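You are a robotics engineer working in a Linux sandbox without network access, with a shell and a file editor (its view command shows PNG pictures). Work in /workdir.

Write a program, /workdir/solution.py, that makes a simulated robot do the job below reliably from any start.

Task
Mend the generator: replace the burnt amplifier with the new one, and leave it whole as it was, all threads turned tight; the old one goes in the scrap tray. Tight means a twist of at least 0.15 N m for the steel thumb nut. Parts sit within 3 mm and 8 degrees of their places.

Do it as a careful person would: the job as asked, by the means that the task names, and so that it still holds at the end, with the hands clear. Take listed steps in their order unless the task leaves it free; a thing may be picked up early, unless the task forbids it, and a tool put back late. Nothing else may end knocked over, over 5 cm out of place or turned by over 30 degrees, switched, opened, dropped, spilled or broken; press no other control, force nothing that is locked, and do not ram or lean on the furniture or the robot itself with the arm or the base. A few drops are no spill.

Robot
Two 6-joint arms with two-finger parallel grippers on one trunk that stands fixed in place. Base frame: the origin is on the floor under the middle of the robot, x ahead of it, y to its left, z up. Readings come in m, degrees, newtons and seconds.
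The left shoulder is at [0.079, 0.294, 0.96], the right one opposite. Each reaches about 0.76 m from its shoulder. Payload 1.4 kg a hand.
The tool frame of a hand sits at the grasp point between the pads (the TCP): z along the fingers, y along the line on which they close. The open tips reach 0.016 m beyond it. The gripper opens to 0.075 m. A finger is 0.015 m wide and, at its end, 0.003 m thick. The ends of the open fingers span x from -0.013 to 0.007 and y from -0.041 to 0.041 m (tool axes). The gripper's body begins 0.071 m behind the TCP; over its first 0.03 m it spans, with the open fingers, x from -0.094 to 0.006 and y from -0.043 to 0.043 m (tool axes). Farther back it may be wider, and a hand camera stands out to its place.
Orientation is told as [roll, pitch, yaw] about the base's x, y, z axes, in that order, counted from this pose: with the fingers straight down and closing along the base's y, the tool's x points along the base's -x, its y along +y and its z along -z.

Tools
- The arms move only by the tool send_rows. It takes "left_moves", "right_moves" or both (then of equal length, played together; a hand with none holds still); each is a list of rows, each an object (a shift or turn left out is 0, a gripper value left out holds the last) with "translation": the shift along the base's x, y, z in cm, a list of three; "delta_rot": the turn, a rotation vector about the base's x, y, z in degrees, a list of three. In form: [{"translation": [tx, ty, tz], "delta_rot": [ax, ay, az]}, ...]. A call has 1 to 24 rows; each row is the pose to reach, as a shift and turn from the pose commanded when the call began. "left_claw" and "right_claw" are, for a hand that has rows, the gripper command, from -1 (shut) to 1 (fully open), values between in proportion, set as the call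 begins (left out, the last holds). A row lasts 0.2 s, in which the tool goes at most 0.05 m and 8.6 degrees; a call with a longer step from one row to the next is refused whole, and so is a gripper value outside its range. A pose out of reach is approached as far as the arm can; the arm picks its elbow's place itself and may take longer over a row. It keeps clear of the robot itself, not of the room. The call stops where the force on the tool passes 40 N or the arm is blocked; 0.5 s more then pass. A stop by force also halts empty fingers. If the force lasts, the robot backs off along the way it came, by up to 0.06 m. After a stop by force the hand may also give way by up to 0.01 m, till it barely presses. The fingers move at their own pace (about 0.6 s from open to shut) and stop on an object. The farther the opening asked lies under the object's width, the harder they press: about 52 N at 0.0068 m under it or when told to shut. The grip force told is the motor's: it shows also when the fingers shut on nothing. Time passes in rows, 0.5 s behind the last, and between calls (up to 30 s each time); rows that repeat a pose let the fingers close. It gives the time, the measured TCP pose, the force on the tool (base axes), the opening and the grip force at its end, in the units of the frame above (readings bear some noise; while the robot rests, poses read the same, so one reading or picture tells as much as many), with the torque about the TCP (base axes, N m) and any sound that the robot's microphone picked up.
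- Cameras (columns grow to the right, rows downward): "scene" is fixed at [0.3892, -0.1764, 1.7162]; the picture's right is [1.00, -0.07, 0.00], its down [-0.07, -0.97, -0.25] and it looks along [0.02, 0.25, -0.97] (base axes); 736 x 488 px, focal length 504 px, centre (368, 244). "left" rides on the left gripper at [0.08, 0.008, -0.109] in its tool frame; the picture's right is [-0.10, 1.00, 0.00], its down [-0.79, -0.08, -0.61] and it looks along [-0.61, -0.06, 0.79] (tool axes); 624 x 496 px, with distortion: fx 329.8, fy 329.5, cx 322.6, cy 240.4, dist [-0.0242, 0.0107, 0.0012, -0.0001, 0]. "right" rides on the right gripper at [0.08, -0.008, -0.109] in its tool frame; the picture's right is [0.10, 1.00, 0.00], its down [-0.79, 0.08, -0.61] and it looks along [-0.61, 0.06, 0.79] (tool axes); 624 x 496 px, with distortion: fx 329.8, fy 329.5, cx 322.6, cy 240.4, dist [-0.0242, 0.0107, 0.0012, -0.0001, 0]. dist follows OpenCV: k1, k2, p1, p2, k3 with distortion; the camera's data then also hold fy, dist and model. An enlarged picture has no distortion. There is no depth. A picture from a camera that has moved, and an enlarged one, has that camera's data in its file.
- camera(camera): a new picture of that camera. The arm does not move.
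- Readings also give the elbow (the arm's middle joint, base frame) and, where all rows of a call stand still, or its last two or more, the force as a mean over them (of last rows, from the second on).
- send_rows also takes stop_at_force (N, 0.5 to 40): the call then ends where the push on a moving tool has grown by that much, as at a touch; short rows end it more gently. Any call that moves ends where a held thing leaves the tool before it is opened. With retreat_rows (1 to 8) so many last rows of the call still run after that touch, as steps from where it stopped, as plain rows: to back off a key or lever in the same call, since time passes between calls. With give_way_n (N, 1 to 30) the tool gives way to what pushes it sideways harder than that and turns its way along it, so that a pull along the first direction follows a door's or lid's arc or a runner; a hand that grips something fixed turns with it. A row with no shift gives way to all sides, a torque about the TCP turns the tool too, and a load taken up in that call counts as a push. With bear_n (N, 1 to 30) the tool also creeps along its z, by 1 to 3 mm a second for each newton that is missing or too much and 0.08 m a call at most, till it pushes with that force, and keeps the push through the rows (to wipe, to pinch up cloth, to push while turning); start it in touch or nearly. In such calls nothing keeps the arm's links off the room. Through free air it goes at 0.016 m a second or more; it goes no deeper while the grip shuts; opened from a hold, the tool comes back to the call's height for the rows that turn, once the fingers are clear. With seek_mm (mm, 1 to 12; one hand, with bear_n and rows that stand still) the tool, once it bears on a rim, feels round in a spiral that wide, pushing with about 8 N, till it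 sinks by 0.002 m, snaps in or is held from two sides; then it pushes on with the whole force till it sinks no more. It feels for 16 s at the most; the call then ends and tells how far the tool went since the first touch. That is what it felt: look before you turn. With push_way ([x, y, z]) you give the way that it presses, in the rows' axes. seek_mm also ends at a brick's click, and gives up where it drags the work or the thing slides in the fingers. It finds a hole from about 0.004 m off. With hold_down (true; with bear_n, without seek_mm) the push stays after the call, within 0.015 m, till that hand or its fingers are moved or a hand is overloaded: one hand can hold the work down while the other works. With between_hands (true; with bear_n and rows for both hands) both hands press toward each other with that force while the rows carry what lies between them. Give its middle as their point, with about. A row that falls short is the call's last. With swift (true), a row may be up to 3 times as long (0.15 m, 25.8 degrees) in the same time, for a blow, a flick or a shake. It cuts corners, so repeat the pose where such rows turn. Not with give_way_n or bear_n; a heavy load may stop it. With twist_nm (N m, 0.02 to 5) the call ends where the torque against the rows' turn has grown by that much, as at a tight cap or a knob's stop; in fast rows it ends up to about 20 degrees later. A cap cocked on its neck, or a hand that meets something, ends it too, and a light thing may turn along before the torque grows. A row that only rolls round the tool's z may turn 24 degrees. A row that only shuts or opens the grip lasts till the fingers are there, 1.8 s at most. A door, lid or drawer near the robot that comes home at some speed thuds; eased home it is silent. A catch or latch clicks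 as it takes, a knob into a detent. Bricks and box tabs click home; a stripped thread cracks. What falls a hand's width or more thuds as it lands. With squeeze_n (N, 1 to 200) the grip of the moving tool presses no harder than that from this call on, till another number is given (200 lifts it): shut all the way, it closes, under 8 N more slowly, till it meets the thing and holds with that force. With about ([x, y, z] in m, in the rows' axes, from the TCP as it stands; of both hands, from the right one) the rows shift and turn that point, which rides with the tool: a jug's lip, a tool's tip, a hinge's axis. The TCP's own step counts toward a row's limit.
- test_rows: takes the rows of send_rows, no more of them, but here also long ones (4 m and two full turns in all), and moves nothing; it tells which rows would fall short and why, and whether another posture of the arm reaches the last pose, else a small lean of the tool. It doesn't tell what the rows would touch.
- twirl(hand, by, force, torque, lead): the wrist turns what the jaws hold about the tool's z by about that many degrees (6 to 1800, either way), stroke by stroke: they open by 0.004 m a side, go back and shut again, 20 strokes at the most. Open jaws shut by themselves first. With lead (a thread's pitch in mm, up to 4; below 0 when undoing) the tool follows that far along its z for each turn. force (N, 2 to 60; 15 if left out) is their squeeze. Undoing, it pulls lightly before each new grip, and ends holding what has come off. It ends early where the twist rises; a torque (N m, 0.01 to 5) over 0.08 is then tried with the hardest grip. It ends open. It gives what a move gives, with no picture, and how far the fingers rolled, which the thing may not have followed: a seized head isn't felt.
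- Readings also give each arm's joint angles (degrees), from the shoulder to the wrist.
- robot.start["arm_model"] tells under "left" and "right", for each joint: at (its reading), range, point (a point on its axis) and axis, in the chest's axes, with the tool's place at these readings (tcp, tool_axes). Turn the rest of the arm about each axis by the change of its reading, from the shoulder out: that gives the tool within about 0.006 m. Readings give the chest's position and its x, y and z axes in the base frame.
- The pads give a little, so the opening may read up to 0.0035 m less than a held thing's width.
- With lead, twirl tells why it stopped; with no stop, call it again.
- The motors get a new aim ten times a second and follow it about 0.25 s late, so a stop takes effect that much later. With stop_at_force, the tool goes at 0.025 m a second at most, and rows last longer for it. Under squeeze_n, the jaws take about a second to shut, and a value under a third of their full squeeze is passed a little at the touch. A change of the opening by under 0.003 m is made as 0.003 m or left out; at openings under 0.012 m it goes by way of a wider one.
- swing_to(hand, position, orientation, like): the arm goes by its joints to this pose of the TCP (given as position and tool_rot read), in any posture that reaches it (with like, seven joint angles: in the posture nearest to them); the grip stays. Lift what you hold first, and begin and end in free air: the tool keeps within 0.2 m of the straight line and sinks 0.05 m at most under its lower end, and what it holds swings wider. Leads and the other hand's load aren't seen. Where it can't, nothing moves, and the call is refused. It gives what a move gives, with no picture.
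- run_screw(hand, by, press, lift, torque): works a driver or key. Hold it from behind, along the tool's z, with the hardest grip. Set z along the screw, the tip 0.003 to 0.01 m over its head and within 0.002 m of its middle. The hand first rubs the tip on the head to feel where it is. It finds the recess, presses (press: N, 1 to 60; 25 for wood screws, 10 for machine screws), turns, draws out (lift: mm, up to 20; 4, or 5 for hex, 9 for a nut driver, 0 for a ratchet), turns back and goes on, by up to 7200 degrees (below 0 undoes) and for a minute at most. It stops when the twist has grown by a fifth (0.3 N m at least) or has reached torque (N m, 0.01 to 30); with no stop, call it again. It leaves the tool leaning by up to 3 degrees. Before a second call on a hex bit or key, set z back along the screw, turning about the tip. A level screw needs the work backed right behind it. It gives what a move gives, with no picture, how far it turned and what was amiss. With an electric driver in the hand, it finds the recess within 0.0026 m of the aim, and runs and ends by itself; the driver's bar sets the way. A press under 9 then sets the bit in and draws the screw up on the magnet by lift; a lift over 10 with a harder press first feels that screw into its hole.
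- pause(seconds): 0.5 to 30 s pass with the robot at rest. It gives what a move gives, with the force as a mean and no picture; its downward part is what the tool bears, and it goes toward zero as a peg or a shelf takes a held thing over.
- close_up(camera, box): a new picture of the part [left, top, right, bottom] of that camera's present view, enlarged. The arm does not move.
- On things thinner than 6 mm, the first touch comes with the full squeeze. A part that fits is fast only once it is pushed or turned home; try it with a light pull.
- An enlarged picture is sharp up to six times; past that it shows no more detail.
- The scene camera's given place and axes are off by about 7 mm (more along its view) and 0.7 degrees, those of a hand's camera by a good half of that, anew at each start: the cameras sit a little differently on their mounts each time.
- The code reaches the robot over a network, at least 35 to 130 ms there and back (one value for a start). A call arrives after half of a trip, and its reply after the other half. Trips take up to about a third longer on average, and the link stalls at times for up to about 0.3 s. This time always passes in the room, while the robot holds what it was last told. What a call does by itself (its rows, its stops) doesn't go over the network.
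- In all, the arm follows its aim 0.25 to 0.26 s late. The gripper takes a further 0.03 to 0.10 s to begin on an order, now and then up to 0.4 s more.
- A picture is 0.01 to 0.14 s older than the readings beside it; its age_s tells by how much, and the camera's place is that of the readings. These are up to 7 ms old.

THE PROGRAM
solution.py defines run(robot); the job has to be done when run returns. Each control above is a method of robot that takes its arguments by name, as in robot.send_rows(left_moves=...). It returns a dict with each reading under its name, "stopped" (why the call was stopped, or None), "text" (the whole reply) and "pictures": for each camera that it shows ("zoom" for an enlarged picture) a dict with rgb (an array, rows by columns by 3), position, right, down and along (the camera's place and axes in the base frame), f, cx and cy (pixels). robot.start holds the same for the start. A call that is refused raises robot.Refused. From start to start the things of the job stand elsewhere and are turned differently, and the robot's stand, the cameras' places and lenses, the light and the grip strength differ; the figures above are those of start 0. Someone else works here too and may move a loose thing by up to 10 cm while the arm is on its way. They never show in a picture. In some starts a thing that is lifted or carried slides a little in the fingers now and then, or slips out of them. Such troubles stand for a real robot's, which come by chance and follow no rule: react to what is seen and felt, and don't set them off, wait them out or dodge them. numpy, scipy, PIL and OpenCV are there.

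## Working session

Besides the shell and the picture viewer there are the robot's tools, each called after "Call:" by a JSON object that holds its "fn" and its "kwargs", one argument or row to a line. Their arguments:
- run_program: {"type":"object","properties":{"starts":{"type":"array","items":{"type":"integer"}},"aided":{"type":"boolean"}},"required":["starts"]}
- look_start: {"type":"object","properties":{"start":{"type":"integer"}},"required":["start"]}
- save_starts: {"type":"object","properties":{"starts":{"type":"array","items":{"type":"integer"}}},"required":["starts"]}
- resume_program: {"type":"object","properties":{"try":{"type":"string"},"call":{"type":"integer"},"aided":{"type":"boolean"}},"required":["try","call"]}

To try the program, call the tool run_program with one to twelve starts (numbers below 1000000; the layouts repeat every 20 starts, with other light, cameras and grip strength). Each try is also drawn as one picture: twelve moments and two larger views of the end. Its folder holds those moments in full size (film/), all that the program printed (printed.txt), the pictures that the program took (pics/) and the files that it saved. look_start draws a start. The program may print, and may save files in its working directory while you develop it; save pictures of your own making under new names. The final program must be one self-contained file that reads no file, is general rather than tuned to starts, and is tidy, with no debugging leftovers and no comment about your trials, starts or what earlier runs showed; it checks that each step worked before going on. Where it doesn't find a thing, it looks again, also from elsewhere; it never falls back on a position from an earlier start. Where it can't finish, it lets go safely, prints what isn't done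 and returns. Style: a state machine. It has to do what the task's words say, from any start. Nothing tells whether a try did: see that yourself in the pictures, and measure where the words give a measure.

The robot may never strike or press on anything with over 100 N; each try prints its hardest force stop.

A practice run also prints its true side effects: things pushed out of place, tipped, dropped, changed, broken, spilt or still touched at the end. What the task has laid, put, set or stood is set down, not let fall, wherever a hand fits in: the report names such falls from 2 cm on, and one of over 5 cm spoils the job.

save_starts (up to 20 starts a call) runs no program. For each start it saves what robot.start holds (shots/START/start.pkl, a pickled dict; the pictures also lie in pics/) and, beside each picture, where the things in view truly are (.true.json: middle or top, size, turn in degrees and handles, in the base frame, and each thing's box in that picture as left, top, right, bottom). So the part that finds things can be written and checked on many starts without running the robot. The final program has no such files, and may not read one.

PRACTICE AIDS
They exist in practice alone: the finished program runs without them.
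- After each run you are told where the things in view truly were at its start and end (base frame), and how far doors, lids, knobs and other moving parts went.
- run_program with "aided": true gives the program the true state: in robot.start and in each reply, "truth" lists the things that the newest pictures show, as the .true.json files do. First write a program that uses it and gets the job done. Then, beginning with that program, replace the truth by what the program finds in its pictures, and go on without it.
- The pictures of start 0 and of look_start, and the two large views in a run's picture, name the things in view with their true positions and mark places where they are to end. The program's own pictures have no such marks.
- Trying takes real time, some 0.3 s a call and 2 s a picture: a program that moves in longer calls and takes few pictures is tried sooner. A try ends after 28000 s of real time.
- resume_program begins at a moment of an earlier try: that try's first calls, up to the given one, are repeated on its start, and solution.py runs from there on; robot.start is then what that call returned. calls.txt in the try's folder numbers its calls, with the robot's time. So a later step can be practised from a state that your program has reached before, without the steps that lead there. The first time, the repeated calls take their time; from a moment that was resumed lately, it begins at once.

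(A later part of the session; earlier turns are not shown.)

```bash
cd /workdir && cat src/g_hands.py
```

```text
# ------------------------------------------------------------------------------------ skills

class Hands:
    """What the arms do with things. Each skill checks its outcome and raises Trouble if it failed."""

    TIGHT = 0.27                # N m
    WEIGHT = 13.0               # N, of the generator
    MOST_STROKES = 24
    SQUEEZE = 28                # N: the pads neither jolt a push fit loose nor turn the generator by a nut
    TRIALS = [(0, 0), (0, 0), (0, -1), (0, 1), (0, 0), (1, 0), (-1, 0), (0, 0)]     # aims, in units of the play
    SLIDE = 0.7                 # a part that the soft arm presses down slides outwards by about this

    def __init__(self, bench):
        self.bench, self.planner = bench, Planner(bench)

    # ---- taking and laying

    def approach(self, arm, thing, grasp):
        """Brings the open fingers round a thing, looking once more on the way and, if it stands, at the end."""
        bench, likeness = self.bench, thing.kind.likeness if lean_of(grasp) < 12 else 0.25

        def look():
            if thing.fitted or thing is bench.generator:
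                bench.sight(arm)
            elif bench.measure(partial(bench.view, arm), thing, thing.pose, 1 + 2 * thing.fallen) < likeness:
                raise Trouble(f"the {thing.name} has been moved")
            return bench.pose_of(thing) @ grasp

        arm.travel(raised(bench.pose_of(thing) @ grasp, 24), True, thing.kind.opening)
        goal = look()
        if length((goal - arm.pose)[:2, 3]) > 20:
            raise Trouble(f"the {thing.name} has been moved")
        if length((goal - arm.pose)[:2, 3]) > 3:
            arm.settle(raised(goal, 22), 2)
        arm.settle(goal, 1.5)
        if not thing.fallen:
            goal = look()
        miss = length((goal - arm.pose)[:3, 3])
        if miss > 6:
            raise Trouble(f"the fingers did not get round the {thing.name}")
        if miss > 2:
            arm.settle(goal, 1.5)

    def shut_on(self, arm, thing, hold, squeeze=200):
        grip = invert(hold)
        grip[::2, 3] = (invert(arm.pose) @ self.bench.pose_of(thing))[::2, 3]
        arm.grip(0, squeeze)
        arm.held, thing.grip = thing, grip
        if not arm.holding:
            raise Trouble(f"the fingers missed the {thing.name}")

    def let_go(self, arm):
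        thing, arm.held = arm.held, None
        thing.grip = None
        arm.grip(thing.kind.opening)

    def check_hold(self, arm):
        if not arm.holding:
            raise Trouble(f"the {arm.held.name} slipped out of the fingers")

    def take(self, thing, onward=None):
        """Picks a thing up, or pulls it out of its seat; gives the arm that holds it."""
        arm = self.planner.taking(thing, self.bench.arms, onward)[0]
        self.bench.employ(arm)
        if not thing.fitted and not thing.fallen:
            self.bench.inspect(arm, thing)
        _, hold, grasp = self.planner.taking(thing, [arm], onward)
        self.planner.failed.append(self.bench.pose_of(thing) @ grasp)
        self.approach(arm, thing, grasp)
        self.shut_on(arm, thing, hold, self.SQUEEZE if thing.fitted and thing.kind.snaps else 200)
        self.planner.failed.clear()
        if thing.fitted:
            self.pull_out(arm)
        return arm

    def pull_out(self, arm):
        thing, start = arm.held, arm.pose
        if thing.kind.snaps:
            arm.go(start, 45, -11)          # in one tug: a push fit that creeps out snaps home for good
            arm.ease(start, 5, -13)
        if arm.pose[2, 3] < start[2, 3] + thing.kind.entry + 5:
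            arm.ease(raised(start, thing.kind.entry + 10), 3, -1)
        self.check_hold(arm)
        if arm.pose[2, 3] < start[2, 3] + thing.kind.entry:
            raise Trouble(f"the {thing.name} does not come off")
        thing.fitted, thing.rise = False, 0.0
        arm.grip(0)

    def lay(self, arm, place):
        """Sets the held thing down gently."""
        thing = arm.held
        arm.travel(raised(place, 14 + 14 * (thing is self.bench.burnt)) @ invert(thing.grip))
        self.check_hold(arm)
        self.bench.regard(arm)
        goal = place @ invert(thing.grip)
        arm.ease(goal, 4, 2)
        self.check_hold(arm)
        if arm.pose[2, 3] > goal[2, 3] + 7 + lean_of(goal) / 8:
            self.bench.bare &= ~self.bench.footprint(place, thing.kind.size)
            raise Trouble(f"something is in the way of the {thing.name}")
        thing.pose = on_mat(arm.pose @ thing.grip)
        self.let_go(arm)
        arm.go(raised(goal, 30), 15)

    def clear_place(self, arm, thing, grasp, onward=()):
        """A place on the mat for a thing, checked from above: something may have been put there meanwhile."""
        for _ in range(3):
            place = self.planner.parking(arm, thing, grasp, onward)
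            arm.travel(aloft(place @ grasp))
            if self.bench.vacant(arm, place, thing.kind.size):
                break
        return place

    def park(self, arm, onward=()):
        self.lay(arm, self.clear_place(arm, arm.held, invert(arm.held.grip), onward))

    def fetch(self, thing, goals, seated):
        """Gets a thing into a hand that can set it at one of the goals, if need be by way of the
        mat; gives the arm and that goal."""
        planner, holds = self.planner, grasps(thing.kind)[0]
        onward = {arm: planner.setting(arm, thing, holds, goals, seated).min(1) for arm in self.bench.arms}
        ways = [(arm, holds[k], costs[k]) for arm, costs in onward.items()
                for k in costs.argsort()[:5] if costs[k] < planner.NEVER]
        if not ways:
            raise Trouble(f"no hand reaches the place for the {thing.name}")
        for by_relay in min(cost for *_, cost in ways) + planner.RELAY * np.array([1, 3, 9]):
            capped = {arm: np.minimum(costs, by_relay) for arm, costs in onward.items()}
            if thing is self.bench.cover:
                self.rehearse(thing, capped)
            arm = self.take(thing, capped)
            costs = planner.setting(arm, thing, invert(thing.grip)[None], goals, seated)[0]
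            if costs.min() < by_relay + 10:
                return arm, goals[0][costs.argmin()]
            self.park(arm, ways)
        raise Trouble(f"the {thing.name} cannot be held as needed")

    # ---- fitting

    def rehearse(self, thing, onward):
        """Looks at the generator from where the hand will be when the part that it holds hides it."""
        arm, hold, _ = self.planner.taking(thing, self.bench.arms, onward)
        pose = raised(self.bench.seat_of(thing), thing.kind.entry + 5) @ hold
        if arm.reach(pose)[0] > 1:
            self.bench.employ(arm)
            arm.travel(pose, True, thing.kind.opening)
            self.bench.sight(arm)

    def insert(self, thing):
        """Fetches a part and slides it onto its studs or into its sockets; gives the arm, which still holds it."""
        bench, kind, into_generator = self.bench, thing.kind, invert(self.bench.generator.pose)
        arm, seat = self.fetch(thing, self.planner.seats(thing), seated=True)
        seat = into_generator @ seat

        def hand_at(height, offset=(0, 0)):
            return bench.generator.pose @ frame((*offset, height)) @ seat @ invert(thing.grip)

        def part_at(hand):
            return (invert(bench.generator.pose) @ hand @ thing.grip)[:3, 3] - thing.seat

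        def look():
            if thing is not bench.cover:
                bench.sight(arm)

        def line_up(aim, dip):
            """Hovers where the dip takes the part to the aim; gives where it will land."""
            for _ in range(4):
                arm.ease(moved(hand_at(kind.entry, aim), 3.5 * dip / dip[2]))
                look()
                now, later = part_at(arm.pose), part_at(moved(arm.pose, dip))
                landing = (now + (now[2] - kind.entry) / (now[2] - later[2]) * (later - now))[:2]
                if length(landing - aim) < 0.7 * kind.play and 0.5 < now[2] - kind.entry < 7:
                    break
            return landing

        arm.travel(hand_at(kind.entry + 10), calm=True)
        outwards = arm.bearing(arm.pose[:3, 3]) - yaw_of(bench.generator.pose)
        slide = self.SLIDE * turn(outwards * UP)[:2, 0]
        for trial, spot in enumerate(kind.play * np.array(self.TRIALS)):
            self.check_hold(arm)
            look()
            bench.regard(arm)
            dip = arm.shoulder_stroke()
            landing = line_up(spot - slide, dip)
            arm.heard.clear()
            arm.send(moved(arm.command, np.outer((.5, 1, 1.5, 1.5, 2, 2.5, 2.5), dip)))
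            arm.ease(hand_at(kind.entry - kind.lead - 3, spot), 2, min(kind.push, 5))
            self.check_hold(arm)
            look()
            place = part_at(arm.pose)
            sunk = kind.entry - place[2] + 0.1 * trial > kind.lead
            if sunk and length(place[:2]) < 4 and self.push_home(arm, hand_at(kind.rest)):
                return arm
            slide += np.clip(place[:2] - landing - slide, -2, 2) / 2
            arm.ease(hand_at(kind.entry + 8), 4, -1)
        raise Trouble(f"the {thing.name} does not go in")

    def push_home(self, arm, goal):
        """Pushes the held part down, a push fit harder and harder; tells whether it went home."""
        thing = arm.held
        thing.fitted, thing.rise = True, thing.kind.rest
        for more in (0, 6, 12):
            arm.ease(goal, 4, thing.kind.push + more)
            self.check_hold(arm)
            if "snap" in arm.heard or not thing.kind.snaps:
                break
        else:
            thing.fitted = False
        arm.ease(arm.pose, 8, 0)
        return thing.fitted

    def leave(self, arm):
        """Lets go of a part in the generator and sees that it is at home."""
        thing = arm.held
        self.let_go(arm)
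        arm.go(raised(arm.pose, 30), 15)
        self.bench.sight(arm)
        offset = self.bench.offset_of(arm, thing)
        if offset is None or length(offset[:3]) > 2:
            raise Trouble(f"the {thing.name} is not at home")

    def fit_part(self, thing):
        self.leave(self.insert(thing))

    # ---- the nuts

    def over(self, nut, yaw):
        return hand_down(carry(self.bench.pose_of(nut), [NUT.hold])[0] + UP, yaw)

    def regrip(self, arm, nut, yaw, squeeze):
        """Opens, turns the hand back to the start of a stroke, and shuts on the nut again."""
        arm.held = nut.grip = None
        start = self.over(nut, yaw)
        by = (arm.posture(start)[0][5] - arm.joints[5]) * np.sign(arm.axes[5, 2])
        rows = list(arm.aim(arm.rolling(raised(self.over(nut, yaw - by), 5), by, 22)))
        arm.send([arm.command] * 3 + rows + arm.ending(arm.aim(start), True), NUT.opening, swift=True, squeeze_n=200)
        self.bench.sight(arm)
        if length((self.over(nut, yaw) - arm.pose)[:3, 3]) > 2.2:
            arm.settle(self.over(nut, yaw), 1.8)
        self.shut_on(arm, nut, hand_down(NUT.hold), squeeze)

    def stroke(self, arm, nut, by, step, force, **stop):
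        """Turns a nut by the wrist, bearing on it with a force; tells whether the twist ended that."""
        wrist = arm.joints[5]
        poses = arm.rolling(self.over(nut, yaw_of(arm.pose)), by, step, by / 360 * THREAD_PITCH)
        stopped = arm.send(list(arm.aim(poses[[*range(len(poses)), -1]], force)), swift=True, **stop)
        self.check_hold(arm)
        turned = np.sign(by) * abs(arm.joints[5] - wrist)
        nut.rise = float(np.clip(nut.rise + turned / 360 * THREAD_PITCH, 0, THREAD_LENGTH))
        return stopped

    def come_to(self, nut, side):
        """Takes hold of a nut at one end of the wrist's sweep; gives the arm and both ends."""
        bench = self.bench
        arm = bench.nearest_arm(bench.generator.pose)
        bench.employ(arm)
        ends = self.planner.stroke_range(arm, self.over(nut, 0)[:3, 3])
        self.approach(arm, nut, invert(bench.pose_of(nut)) @ self.over(nut, ends[side]))
        self.shut_on(arm, nut, hand_down(NUT.hold), self.SQUEEZE)
        return arm, *ends

    def unscrew(self, nut):
        """Turns a nut off its stud; near the end of the thread, a light pull after each stroke tells if it is free."""
        arm, low, high = self.come_to(nut, 0)
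        for _ in range(self.MOST_STROKES):
            if nut.rise < THREAD_LENGTH - 1:
                self.stroke(arm, nut, high - low, 22, 0)
            else:
                self.stroke(arm, nut, high - low, 18, 0, twist_nm=0.15)
                if arm.ease(raised(arm.pose, 6), 3, -3)[2] < 1:
                    self.pull_out(arm)
                    return arm
            self.regrip(arm, nut, low, self.SQUEEZE)
        raise Trouble(f"the {nut.name} does not come off")

    def screw_down(self, nut):
        """Turns a nut that sits on its stud until it is tight."""
        arm, low, high = self.come_to(nut, 1)
        for _ in range(self.MOST_STROKES):
            if nut.rise > 1.5:
                self.stroke(arm, nut, low - high, 22, 4 * (nut.rise > THREAD_LENGTH - 1))
            elif self.stroke(arm, nut, low - high, 18, 1, twist_nm=0.1):
                nut.rise = 0.0
                self.regrip(arm, nut, (low + high) / 2 + 45, 200)
                if self.stroke(arm, nut, -90, 3, 1, twist_nm=self.TIGHT) and self.resists(arm, nut):
                    return self.leave(arm)
            self.regrip(arm, nut, high, self.SQUEEZE)
        raise Trouble(f"the {nut.name} does not get tight")

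    def resists(self, arm, nut):
        """Whether a nut stands a twist well above the least that counts as tight."""
        return self.stroke(arm, nut, -12, 2, 1, twist_nm=0.75 * self.TIGHT)

    # ---- the generator as a whole

    def shift_generator(self, goal):
        """Skims the closed generator over the mat by its speaker; what it falls short by is added to the next aim."""
        bench, generator, aim = self.bench, self.bench.generator, goal
        for within in (8, 8, 12, 16, 20):
            miss = gap(goal, generator.pose)
            if length(miss[:2]) < within and abs(miss[5]) < within / 2:
                return
            arm, hold, grasp = self.planner.taking(generator, [bench.nearest_arm(generator.pose)])
            bench.employ(arm)
            self.approach(arm, generator, grasp)
            self.shut_on(arm, generator, hold)
            if generator.home is None:
                generator.home = generator.pose
            arm.ease(raised(arm.pose, 8), 4, -self.WEIGHT)
            end = aim @ invert(generator.grip)
            end = frame(arm.ease(raised(end, 8), 6, -self.WEIGHT) * (1, 1, 0)) @ end
            arm.ease(raised(end, -4), 3, -self.WEIGHT)
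            arm.ease(arm.pose, 4, 0)
            self.check_hold(arm)
            self.release_generator(arm)
            aim = moved(aim, np.clip(gap(goal, generator.pose), -10, 10))
        raise Trouble("the generator does not get to its place")

    def release_generator(self, arm):
        generator = self.bench.generator
        generator.pose = on_mat(arm.pose @ generator.grip)
        self.let_go(arm)
        arm.go(raised(arm.pose, 40), 15)
        self.bench.sight(arm, disturbed=True)

    # ---- after trouble

    def free(self, arm):
        """Empties a hand, and notes where a thing that slipped out of it has to be looked for."""
        bench, thing = self.bench, arm.held
        if thing is bench.generator:
            self.release_generator(arm)
        elif arm.holding and not thing.fitted:
            self.park(arm)
        else:
            slipped = not arm.holding
            thing.pose = on_mat(arm.pose @ thing.grip)
            thing.fallen = not thing.fitted
            self.let_go(arm)
            if slipped and thing.fitted and thing is not bench.cover:
                arm.go(raised(arm.pose, 30), 15)
                bench.sight(arm)
                thing.fitted = bench.offset_of(arm, thing) is not None
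                thing.fallen = not thing.fitted

    def rescue(self, thing):
        """Finds a thing that fell and stands it in a clear place, by quarter turns if it has toppled."""
        bench, planner = self.bench, self.planner
        for round_ in range(7):
            bench.seek(thing)
            upright = not thing.kind.tilt and lean_of(thing.pose) < 20 and thing.pose[2, 3] < 7
            clear = round_ > 0 or planner.elbow_room(thing, thing.pose) > 12
            if upright and clear or thing is bench.burnt and bench.in_tray(thing):
                thing.pose, thing.fallen, thing.attitude = on_mat(thing.pose), False, None
                return
            try:
                planner.taking(thing, bench.arms)
            except Trouble:
                thing.attitude = thing.kind.crosswise or thing.kind
            if thing.kind.tilt:
                holds = grasps(thing.kind)[0]
                onward = np.where(tips_over(thing.kind, holds), 2 * (42 - lean_of(holds)), 3 * planner.RELAY)
                arm = self.take(thing, dict.fromkeys(bench.arms, onward))
                self.lay(arm, planner.tipping(arm, thing))
            else:
                self.park(self.take(thing))
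            bench.sightings.clear()
        raise Trouble(f"the {thing.name} does not stand up")
```

```bash
cd /workdir && cat src/a_geometry.py src/d_arm.py
```

```text
"""Mends the tone generator: opens it, swaps the burnt amplifier for the new one and closes it.

Lengths are in mm, angles in degrees, poses are 4 x 4 matrices. The world frame has the axes of
the robot's base and z = 0 on the work mat. The origin of a thing is the middle of its underside.
"""
import re
from collections import Counter
from contextlib import suppress
from copy import copy
from dataclasses import dataclass, replace
from enum import Enum
from functools import partial
from heapq import merge
from itertools import chain, combinations, islice, product, zip_longest
from typing import Callable

import cv2
import numpy as np
from scipy.spatial import ConvexHull
from scipy.spatial.transform import Rotation

MAT_LEVEL = 746.0           # nominal height of the bench; the hand cameras measure the true one
TRAVEL_HEIGHT = 105.0       # of the grasp point: hand and load pass over everything on the mat
TIP = 16.0                  # the fingertips reach this far beyond the grasp point
UP = np.array([0.0, 0.0, 1.0])
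FINGERS_DOWN = np.diag([-1.0, 1.0, -1.0])


class Trouble(Exception):
    """A step did not work out and may be tried again."""


# ---------------------------------------------------------------------------------- geometry

def turn(vector):
    """Rotation matrices of rotation vectors."""
    vector = np.asarray(vector, float)
    axes = Rotation.from_rotvec(vector.reshape(-1, 3), degrees=True).as_matrix()
    return axes.reshape(vector.shape[:-1] + (3, 3))


def turn_of(axes):
    """Rotation vectors of rotation matrices."""
    vector = Rotation.from_matrix(axes.reshape(-1, 3, 3)).as_rotvec(degrees=True)
    return vector.reshape(axes.shape[:-1])


def frame(place=(0, 0, 0), axes=np.eye(3)):
    place, axes = np.asarray(place, float), np.asarray(axes, float)
    pose = np.zeros(np.broadcast_shapes(place.shape[:-1], axes.shape[:-2]) + (4, 4))
    pose[..., :3, :3], pose[..., :3, 3], pose[..., 3, 3] = axes, place, 1
    return pose


def square_axes(columns):
    u, _, v = np.linalg.svd(np.column_stack(columns))
    return u @ v


def level(place, yaw=0.0):
    return frame(place, turn(np.multiply.outer(yaw, UP)))


def hand_down(place, yaw=0.0):
    return level(place, yaw) @ frame(axes=FINGERS_DOWN)


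def raised(pose, by):
    return frame(np.multiply.outer(by, UP)) @ pose


def aloft(pose):
    return raised(pose, np.maximum(TRAVEL_HEIGHT - pose[..., 2, 3], 0))


def yaw_of(pose):
    """Turn about the vertical, for a level thing as for a hand that points down."""
    return np.degrees(np.arctan2(-pose[..., 0, 1], pose[..., 1, 1]))


def lean_of(pose):
    """How far the z axis is from the vertical."""
    return np.degrees(np.arccos(np.clip(abs(pose[..., 2, 2]), 0, 1)))


def on_mat(pose):
    return level(pose[:3, 3] * (1, 1, 0), yaw_of(pose))


def close_to(pose, others):
    """How many of the others lie at about the same place on the bench."""
    return sum(length((other - pose)[:2, 3]) < 12 for other in others)


def nudge(change):
    """The pose made of three shifts and a rotation vector."""
    return frame(change[..., :3], turn(change[..., 3:]))


def gap(to, start):
    """Shift and rotation vector, in world axes, from one pose to another."""
    axes = to[..., :3, :3] @ np.swapaxes(start[..., :3, :3], -1, -2)
    return np.concatenate([to[..., :3, 3] - start[..., :3, 3], turn_of(axes)], -1)


def moved(pose, change):
    return frame(pose[..., :3, 3] + change[..., :3], turn(change[..., 3:]) @ pose[..., :3, :3])


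def carry(pose, points):
    """Points given in the frame of a pose, in the frame that the pose is given in."""
    return np.asarray(points, float) @ np.swapaxes(pose[..., :3, :3], -1, -2) + pose[..., None, :3, 3]


def box_corners(size):
    return np.array([[x / 2, y / 2, z] for z in (0, 1)
                     for x, y in ((-1, -1), (1, -1), (1, 1), (-1, 1))]) * size


def outside(solid, points):
    """About how far points lie outside the convex hull of some corners."""
    planes = np.unique(ConvexHull(solid).equations.round(3), axis=0)
    return (points @ planes[:, :3].T + planes[:, 3]).max(-1)


def resting(pose, size):
    """The pose, raised or lowered till a box of that size just touches the floor."""
    return raised(pose, -carry(pose, box_corners(size))[..., 2].min(-1))


invert = np.linalg.inv
length = np.linalg.norm


# --------------------------------------------------------------------------------------- arm

class Arm:
    """One soft arm, with a model of where its hand truly is that its camera keeps up to date."""

    JOINTS = [0, 1, 3, 4, 5, 6]
    FRICTION = np.array([.3, .9, -.75, .55, .45, .5])       # the lag at which each joint sticks
    STIFFNESS = np.radians([80, 80, 80, 10, 10, 10])        # N m for a degree
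    # Offsets of the joints, of the arm's foot and of the tool: first doubt, and drift per look.
    DOUBT = np.array([1, 1, 1, 3, 2, 2, 25, 25, 12, .6, .6, 3, 2, 1, 3, .3, .3, .3])
    DRIFT = np.array([.03] * 6 + [.3, .3, .1, .01, .01, .03] + [0] * 6)
    WRIST = [(-44, 0, -110), (-44, 0, -200)]                # in the tool frame
    BODY = 255.0                # the wrist stays beyond this x, clear of the robot's body
    NEAREST = 190.0             # that the grasp point comes to the arm's foot

    def __init__(self, robot, side):
        self.robot, self.side = robot, side
        start, model = robot.start, robot.start["arm_model"][side]
        chest = frame(1000 * np.array(start["chest position"]) - MAT_LEVEL * UP, square_axes(start["chest axes"]))
        self.pivots = carry(chest, 1000 * np.array(model["point"])[self.JOINTS])
        axes = np.array(model["axis"])[self.JOINTS] @ chest[:3, :3].T
        self.axes = axes / length(axes, axis=1, keepdims=True)
        self.zero = np.array(model["at"])[self.JOINTS]
        self.tool = chest @ frame(1000 * np.array(model["tcp"]), square_axes(model["tool_axes"]))
        self.limits = np.array(model["range"])[self.JOINTS].T
        self.foot = self.pivots[0, :2]
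        self.take_reading(start)
        self.command = self.read                    # as the robot counts it
        self.sag = np.zeros(6)                      # of the reading from the command
        self.mount = invert(self.read) @ Picture(start["pictures"][side]).pose
        self.mount_checked = False
        self.offsets = np.zeros(18)
        self.covariance = np.diag(self.DOUBT ** 2)
        self.remainder = np.eye(4)                  # what the offsets left of the last look
        self.looks = 0
        self.held = None
        self.whole_view = None
        self.heard = set()
        self.refused = []                           # goals that the arm turned out not to reach

    def take_reading(self, reply):
        value = lambda name: np.array(reply[f"{self.side}_{name}"], float)
        axes = Rotation.from_euler("xyz", value("tool_rot"), degrees=True).as_matrix() @ FINGERS_DOWN
        self.read = frame(1000 * value("position") - MAT_LEVEL * UP, axes)
        self.joints = value("joint angles")[self.JOINTS]
        self.opening = 1000 * float(value("opening"))
        self.force, self.torque = value("contact_force"), value("moment")

    # ---- kinematics, for any number of postures at once

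    def chain(self, joints):
        """The tool's pose, and its change (shift, turn) for a degree of each joint."""
        link, pivots, axes = np.eye(4), [], []
        for k, (pivot, axis) in enumerate(zip(self.pivots, self.axes)):
            spin = turn((joints[..., k, None] - self.zero[k]) * axis)
            link = link @ frame(pivot - spin @ pivot, spin)
            pivots.append(link[..., :3, :3] @ pivot + link[..., :3, 3])
            axes.append(link[..., :3, :3] @ axis)
        tool, pivots, axes = link @ self.tool, np.stack(pivots, -2), np.stack(axes, -2)
        return tool, np.concatenate([np.radians(np.cross(axes, tool[..., None, :3, 3] - pivots)), axes], -1)

    def posture(self, poses):
        """Joint angles for poses, and how far each is from the end of the arm's range."""
        bearing = self.bearing(poses[..., :3, 3])
        roll = (yaw_of(poses) - bearing + 180) % 360 - 180
        joints = np.stack(np.broadcast_arrays(bearing * self.axes[0, 2], 45.0, 85.0, 45.0, 90.0,
                                              roll * np.sign(self.axes[5, 2])), -1)
        weight = np.array([1, 1, 1, 3, 3, 3])
        for _ in range(14):
            tool, slopes = self.chain(joints)
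            slopes, miss = slopes * weight, gap(poses, tool) * weight
            step = np.linalg.solve(slopes @ np.swapaxes(slopes, -1, -2) + 0.01 * np.eye(6),
                                   slopes @ miss[..., None])[..., 0]
            joints = joints + step * 25 / np.maximum(abs(step).max(-1, keepdims=True), 25)
            joints[..., 2] = np.maximum(joints[..., 2], 10)
        room = np.minimum(joints - self.limits[0], self.limits[1] - joints) - (0, 0, 22, 0, 0, 5)
        return joints, np.where(length(miss, axis=-1) < 1, room.min(-1), -90)

    def truly(self, read, joints, offsets):
        slopes = self.chain(joints + offsets[..., :6] / 2)[1]
        bent = moved(read, (offsets[..., None, :6] @ slopes)[..., 0, :])
        return nudge(offsets[..., 6:12]) @ bent @ nudge(offsets[..., 12:])

    @property
    def pose(self):
        """Where the hand truly is."""
        return self.remainder @ self.truly(self.read, self.joints, self.offsets)

    def reading_at(self, poses, rounds=3):
        """What the arm reads when the hand truly is at the poses."""
        read = poses
        for _ in range(rounds):
            joints = self.posture(read)[0]
            read = read @ invert(self.remainder @ self.truly(read, joints, self.offsets)) @ poses
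        return read

    def reach(self, poses):
        """Degrees to spare in the joints, at the poses and over them; and the turn of the wrist."""
        read = self.reading_at(np.array([poses, aloft(poses)]), 1)
        joints, room = self.posture(read)
        barred = length(poses[..., :2, 3] - self.foot, axis=-1) < self.NEAREST
        barred |= carry(read[0], self.WRIST)[..., 0].min(-1) < self.BODY
        for miss in (gap(read[0], goal) for goal in self.refused):
            barred |= (length(miss[..., :2], axis=-1) < 25) & (length(miss[..., 3:], axis=-1) < 20)
        return np.where(barred, -90, room.min(0)), joints[0, ..., 5]

    def bearing(self, places):
        out = places[..., :2] - self.foot
        return np.degrees(np.arctan2(out[..., 1], out[..., 0]))

    def learn(self, seen):
        """Takes in a pose of the hand that its camera measured (an iterated Kalman step)."""
        covariance, before = self.covariance + np.diag(self.DRIFT ** 2), self.offsets
        noise = np.diag(np.square([.8, .8, .8, .25, .25, .25]))
        trials = np.vstack([np.zeros(18), 1e-3 * np.eye(18)])
        for _ in range(3):
            misses = gap(self.truly(self.read, self.joints, self.offsets + trials), seen)
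            slopes = (misses[1:] - misses[0]).T / 1e-3
            gain = covariance @ slopes.T @ invert(slopes @ covariance @ slopes.T + noise)
            self.offsets = before + gain @ (slopes @ (self.offsets - before) - misses[0])
        self.covariance = covariance - gain @ slopes @ covariance
        self.remainder = seen @ invert(self.truly(self.read, self.joints, self.offsets))
        self.looks += 1

    # ---- camera

    def picture(self, around=None):
        """A picture from the hand's camera; with points of the world, an enlarged one of these."""
        if around is None:
            picture = self.whole_view = Picture(self.robot.camera(camera=self.side)["pictures"][self.side])
        else:
            self.whole_view.pose = self.pose @ self.mount
            box = self.whole_view.box_round(around, 12)
            picture = Picture(self.robot.close_up(camera=self.side, box=box)["pictures"]["zoom"])
        if not self.mount_checked:
            picture.pose = self.mount
            fingers = fit(picture, lambda eye: finger_outline(self.opening), np.eye(4), 9, [10] * 3 + [.25] * 3)
            if not fingers.good:
                raise Trouble(f"the {self.side} camera does not show the fingers clearly")
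            self.mount, self.mount_checked = invert(fingers.pose) @ self.mount, True
        picture.pose = self.pose @ self.mount
        for solid in hand_solids(self.opening):
            picture.hide(carry(self.pose, solid))
        return picture

    # ---- motion

    def send(self, commands, opening=None, **options):
        """Plays commands. Tells whether a stop on twist ended them; any other stop is trouble."""
        pace = 3 if options.get("swift") else 1
        commands = self.relieved(np.array(commands))
        commands = [row for start, end in zip([self.command, *commands], commands)
                    for row in self.straight(start, end, 48 * pace, 8.4 * pace)]
        for first in range(0, len(commands), 24):
            part = np.array(commands[first:first + 24])
            rows = [{"translation": list(row[:3] / 10), "delta_rot": list(row[3:])}
                    for row in gap(part, self.command)]
            call = {f"{self.side}_moves": rows, **options}
            if opening is not None and first == 0:
                call[f"{self.side}_claw"] = float(np.clip(opening / 37.5 - 1, -1, 1))
            reply = self.robot.send_rows(**call)
            self.take_reading(reply)
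            self.heard.update(re.findall(r"\w+", " ".join(re.findall(r"heard:(.*)", reply["text"]))))
            short = re.search(r"out of reach.*?row (\d+)", reply["text"])
            if short and not reply["stopped"]:
                self.command = [self.command, *part][int(short[1]) - 1]
                self.refused.append(commands[-1])
                raise Trouble(f"the {self.side} arm does not reach that far")
            self.command = self.read if reply["stopped"] else part[-1]
            if reply["stopped"] and "twist_nm" in options and self.holding:
                return True
            if reply["stopped"]:
                raise Trouble(f"the {self.side} arm stopped: {reply['stopped']}")
        return False

    def relieved(self, commands):
        """The commands, leant outwards where the wrist could not bend far enough for them."""
        leans = np.arange(0, 30, 0.5)
        for k in np.flatnonzero(self.posture(commands)[1] < 0):
            axis = turn(self.bearing(commands[k, :3, 3]) * UP) @ (0, -1, 0)
            trials = moved(commands[k], np.outer(leans, (0, 0, 0, *axis)))
            commands[k] = trials[(self.posture(trials)[1] > 0).argmax()]
        return commands

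    def aim(self, poses, force=0.0):
        """Commands under which the hand rests at the poses, bearing down with that force."""
        read = self.reading_at(poses)
        slopes = self.chain(self.posture(read)[0])[1]
        lag = -np.asarray(force)[..., None] * np.degrees(slopes[..., 2]) / 1000 / self.STIFFNESS
        return moved(read, self.sag + (lag[..., None, :] @ slopes)[..., 0, :])

    def straight(self, start, end, step, angle=8.0):
        change = gap(end, start)
        count = int(max(length(change[:3]) / step, length(change[3:]) / angle)) + 1
        return list(moved(start, np.outer(np.arange(1, count + 1) / count, change)))

    def shaken(self, commands, amounts):
        """Commands with a to and fro in each joint that frees it from its friction."""
        swing = self.FRICTION @ self.chain(self.posture(commands[-1])[0])[1]
        return list(moved(np.array(commands), np.outer(amounts, swing)))

    def ending(self, command, calm):
        amounts = (0, 2, -1.8, 1.6, -1.4, 1.2, -1, .7, 0) if calm else (0,)
        return self.shaken([command] * len(amounts), amounts)

    def go(self, pose, step=25.0, force=0.0):
        """Straight to a pose."""
        rows = self.straight(self.command, self.aim(pose, force), step)
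        self.send(rows + rows[-1:])

    def travel(self, pose, calm=False, opening=None):
        """Up to a safe height, across by the joints, and straight down to a pose."""
        rows, goal = [self.command], self.aim(pose)
        if self.pose[2, 3] < TRAVEL_HEIGHT - 5:
            rows += self.straight(self.command, self.aim(aloft(self.pose)), 25)
        ends = np.array([rows[-1], self.aim(aloft(pose))])
        path = self.chain(np.linspace(*self.posture(ends)[0], 201))[0]
        path = moved(path, np.linspace(*gap(ends, path[[0, -1]]), 201))
        path[:, 2, 3] = np.maximum(path[:, 2, 3], ends[:, 2, 3].min())
        steps, pace = gap(path[1:], path[:-1]), 36 if self.held is None else 20
        effort = np.cumsum(np.maximum(length(steps[:, :3], axis=1) / pace, length(steps[:, 3:], axis=1) / 7.4))
        rows += list(path[1:][np.searchsorted(effort, np.linspace(0, effort[-1], int(effort[-1]) + 2)[1:])])
        rows += [rows[-1]] + self.straight(rows[-1], goal, 25)
        self.send(rows[1:] + self.ending(goal, calm), opening)

    def ease(self, pose, step=3.0, force=None):
        """Slowly and exactly to a pose close by; gives the miss.

        With a force the hand is meant to bear on something there. In free air the miss corrects
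        later aims.
        """
        rows = self.straight(self.command, self.aim(pose, force or 0), step, 3)
        fading = [-1.6, 1.45, -1.3, 1.15, -1, .85, -.6, 0]
        amounts = [1.6 * (-1) ** k for k in range(len(rows))][::-1] + fading
        self.send(self.shaken(rows + rows[-1:] * len(fading), amounts))
        if force is None:
            self.sag += np.clip(gap(self.command, self.read) - self.sag, -8, 8) * (.5, .5, .4, .4, .4, .4)
        return pose[:3, 3] - self.pose[:3, 3]

    def settle(self, pose, within=1.2):
        for _ in range(3):
            if length(self.ease(pose) * (1, 1, .6)) < within:
                break

    def shoulder_stroke(self):
        """Shift and turn of the hand for each degree by which the shoulder alone lowers it."""
        slope = self.chain(self.joints)[1][1]
        return -np.sign(slope[2]) * slope

    def grip(self, opening, squeeze=200):
        self.send([self.command], opening, squeeze_n=squeeze)

    @property
    def holding(self):
        return self.held is not None and self.held.kind.fills(self.opening)

    def rolling(self, pose, by, step, rise=0.0):
        """Poses that turn the hand about the vertical through its grasp point."""
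        shares = np.linspace(0, 1, int(np.ceil(abs(by) / step)) + 1)[1:]
        return moved(pose, np.outer(shares, (0, 0, rise, 0, 0, by)))
```

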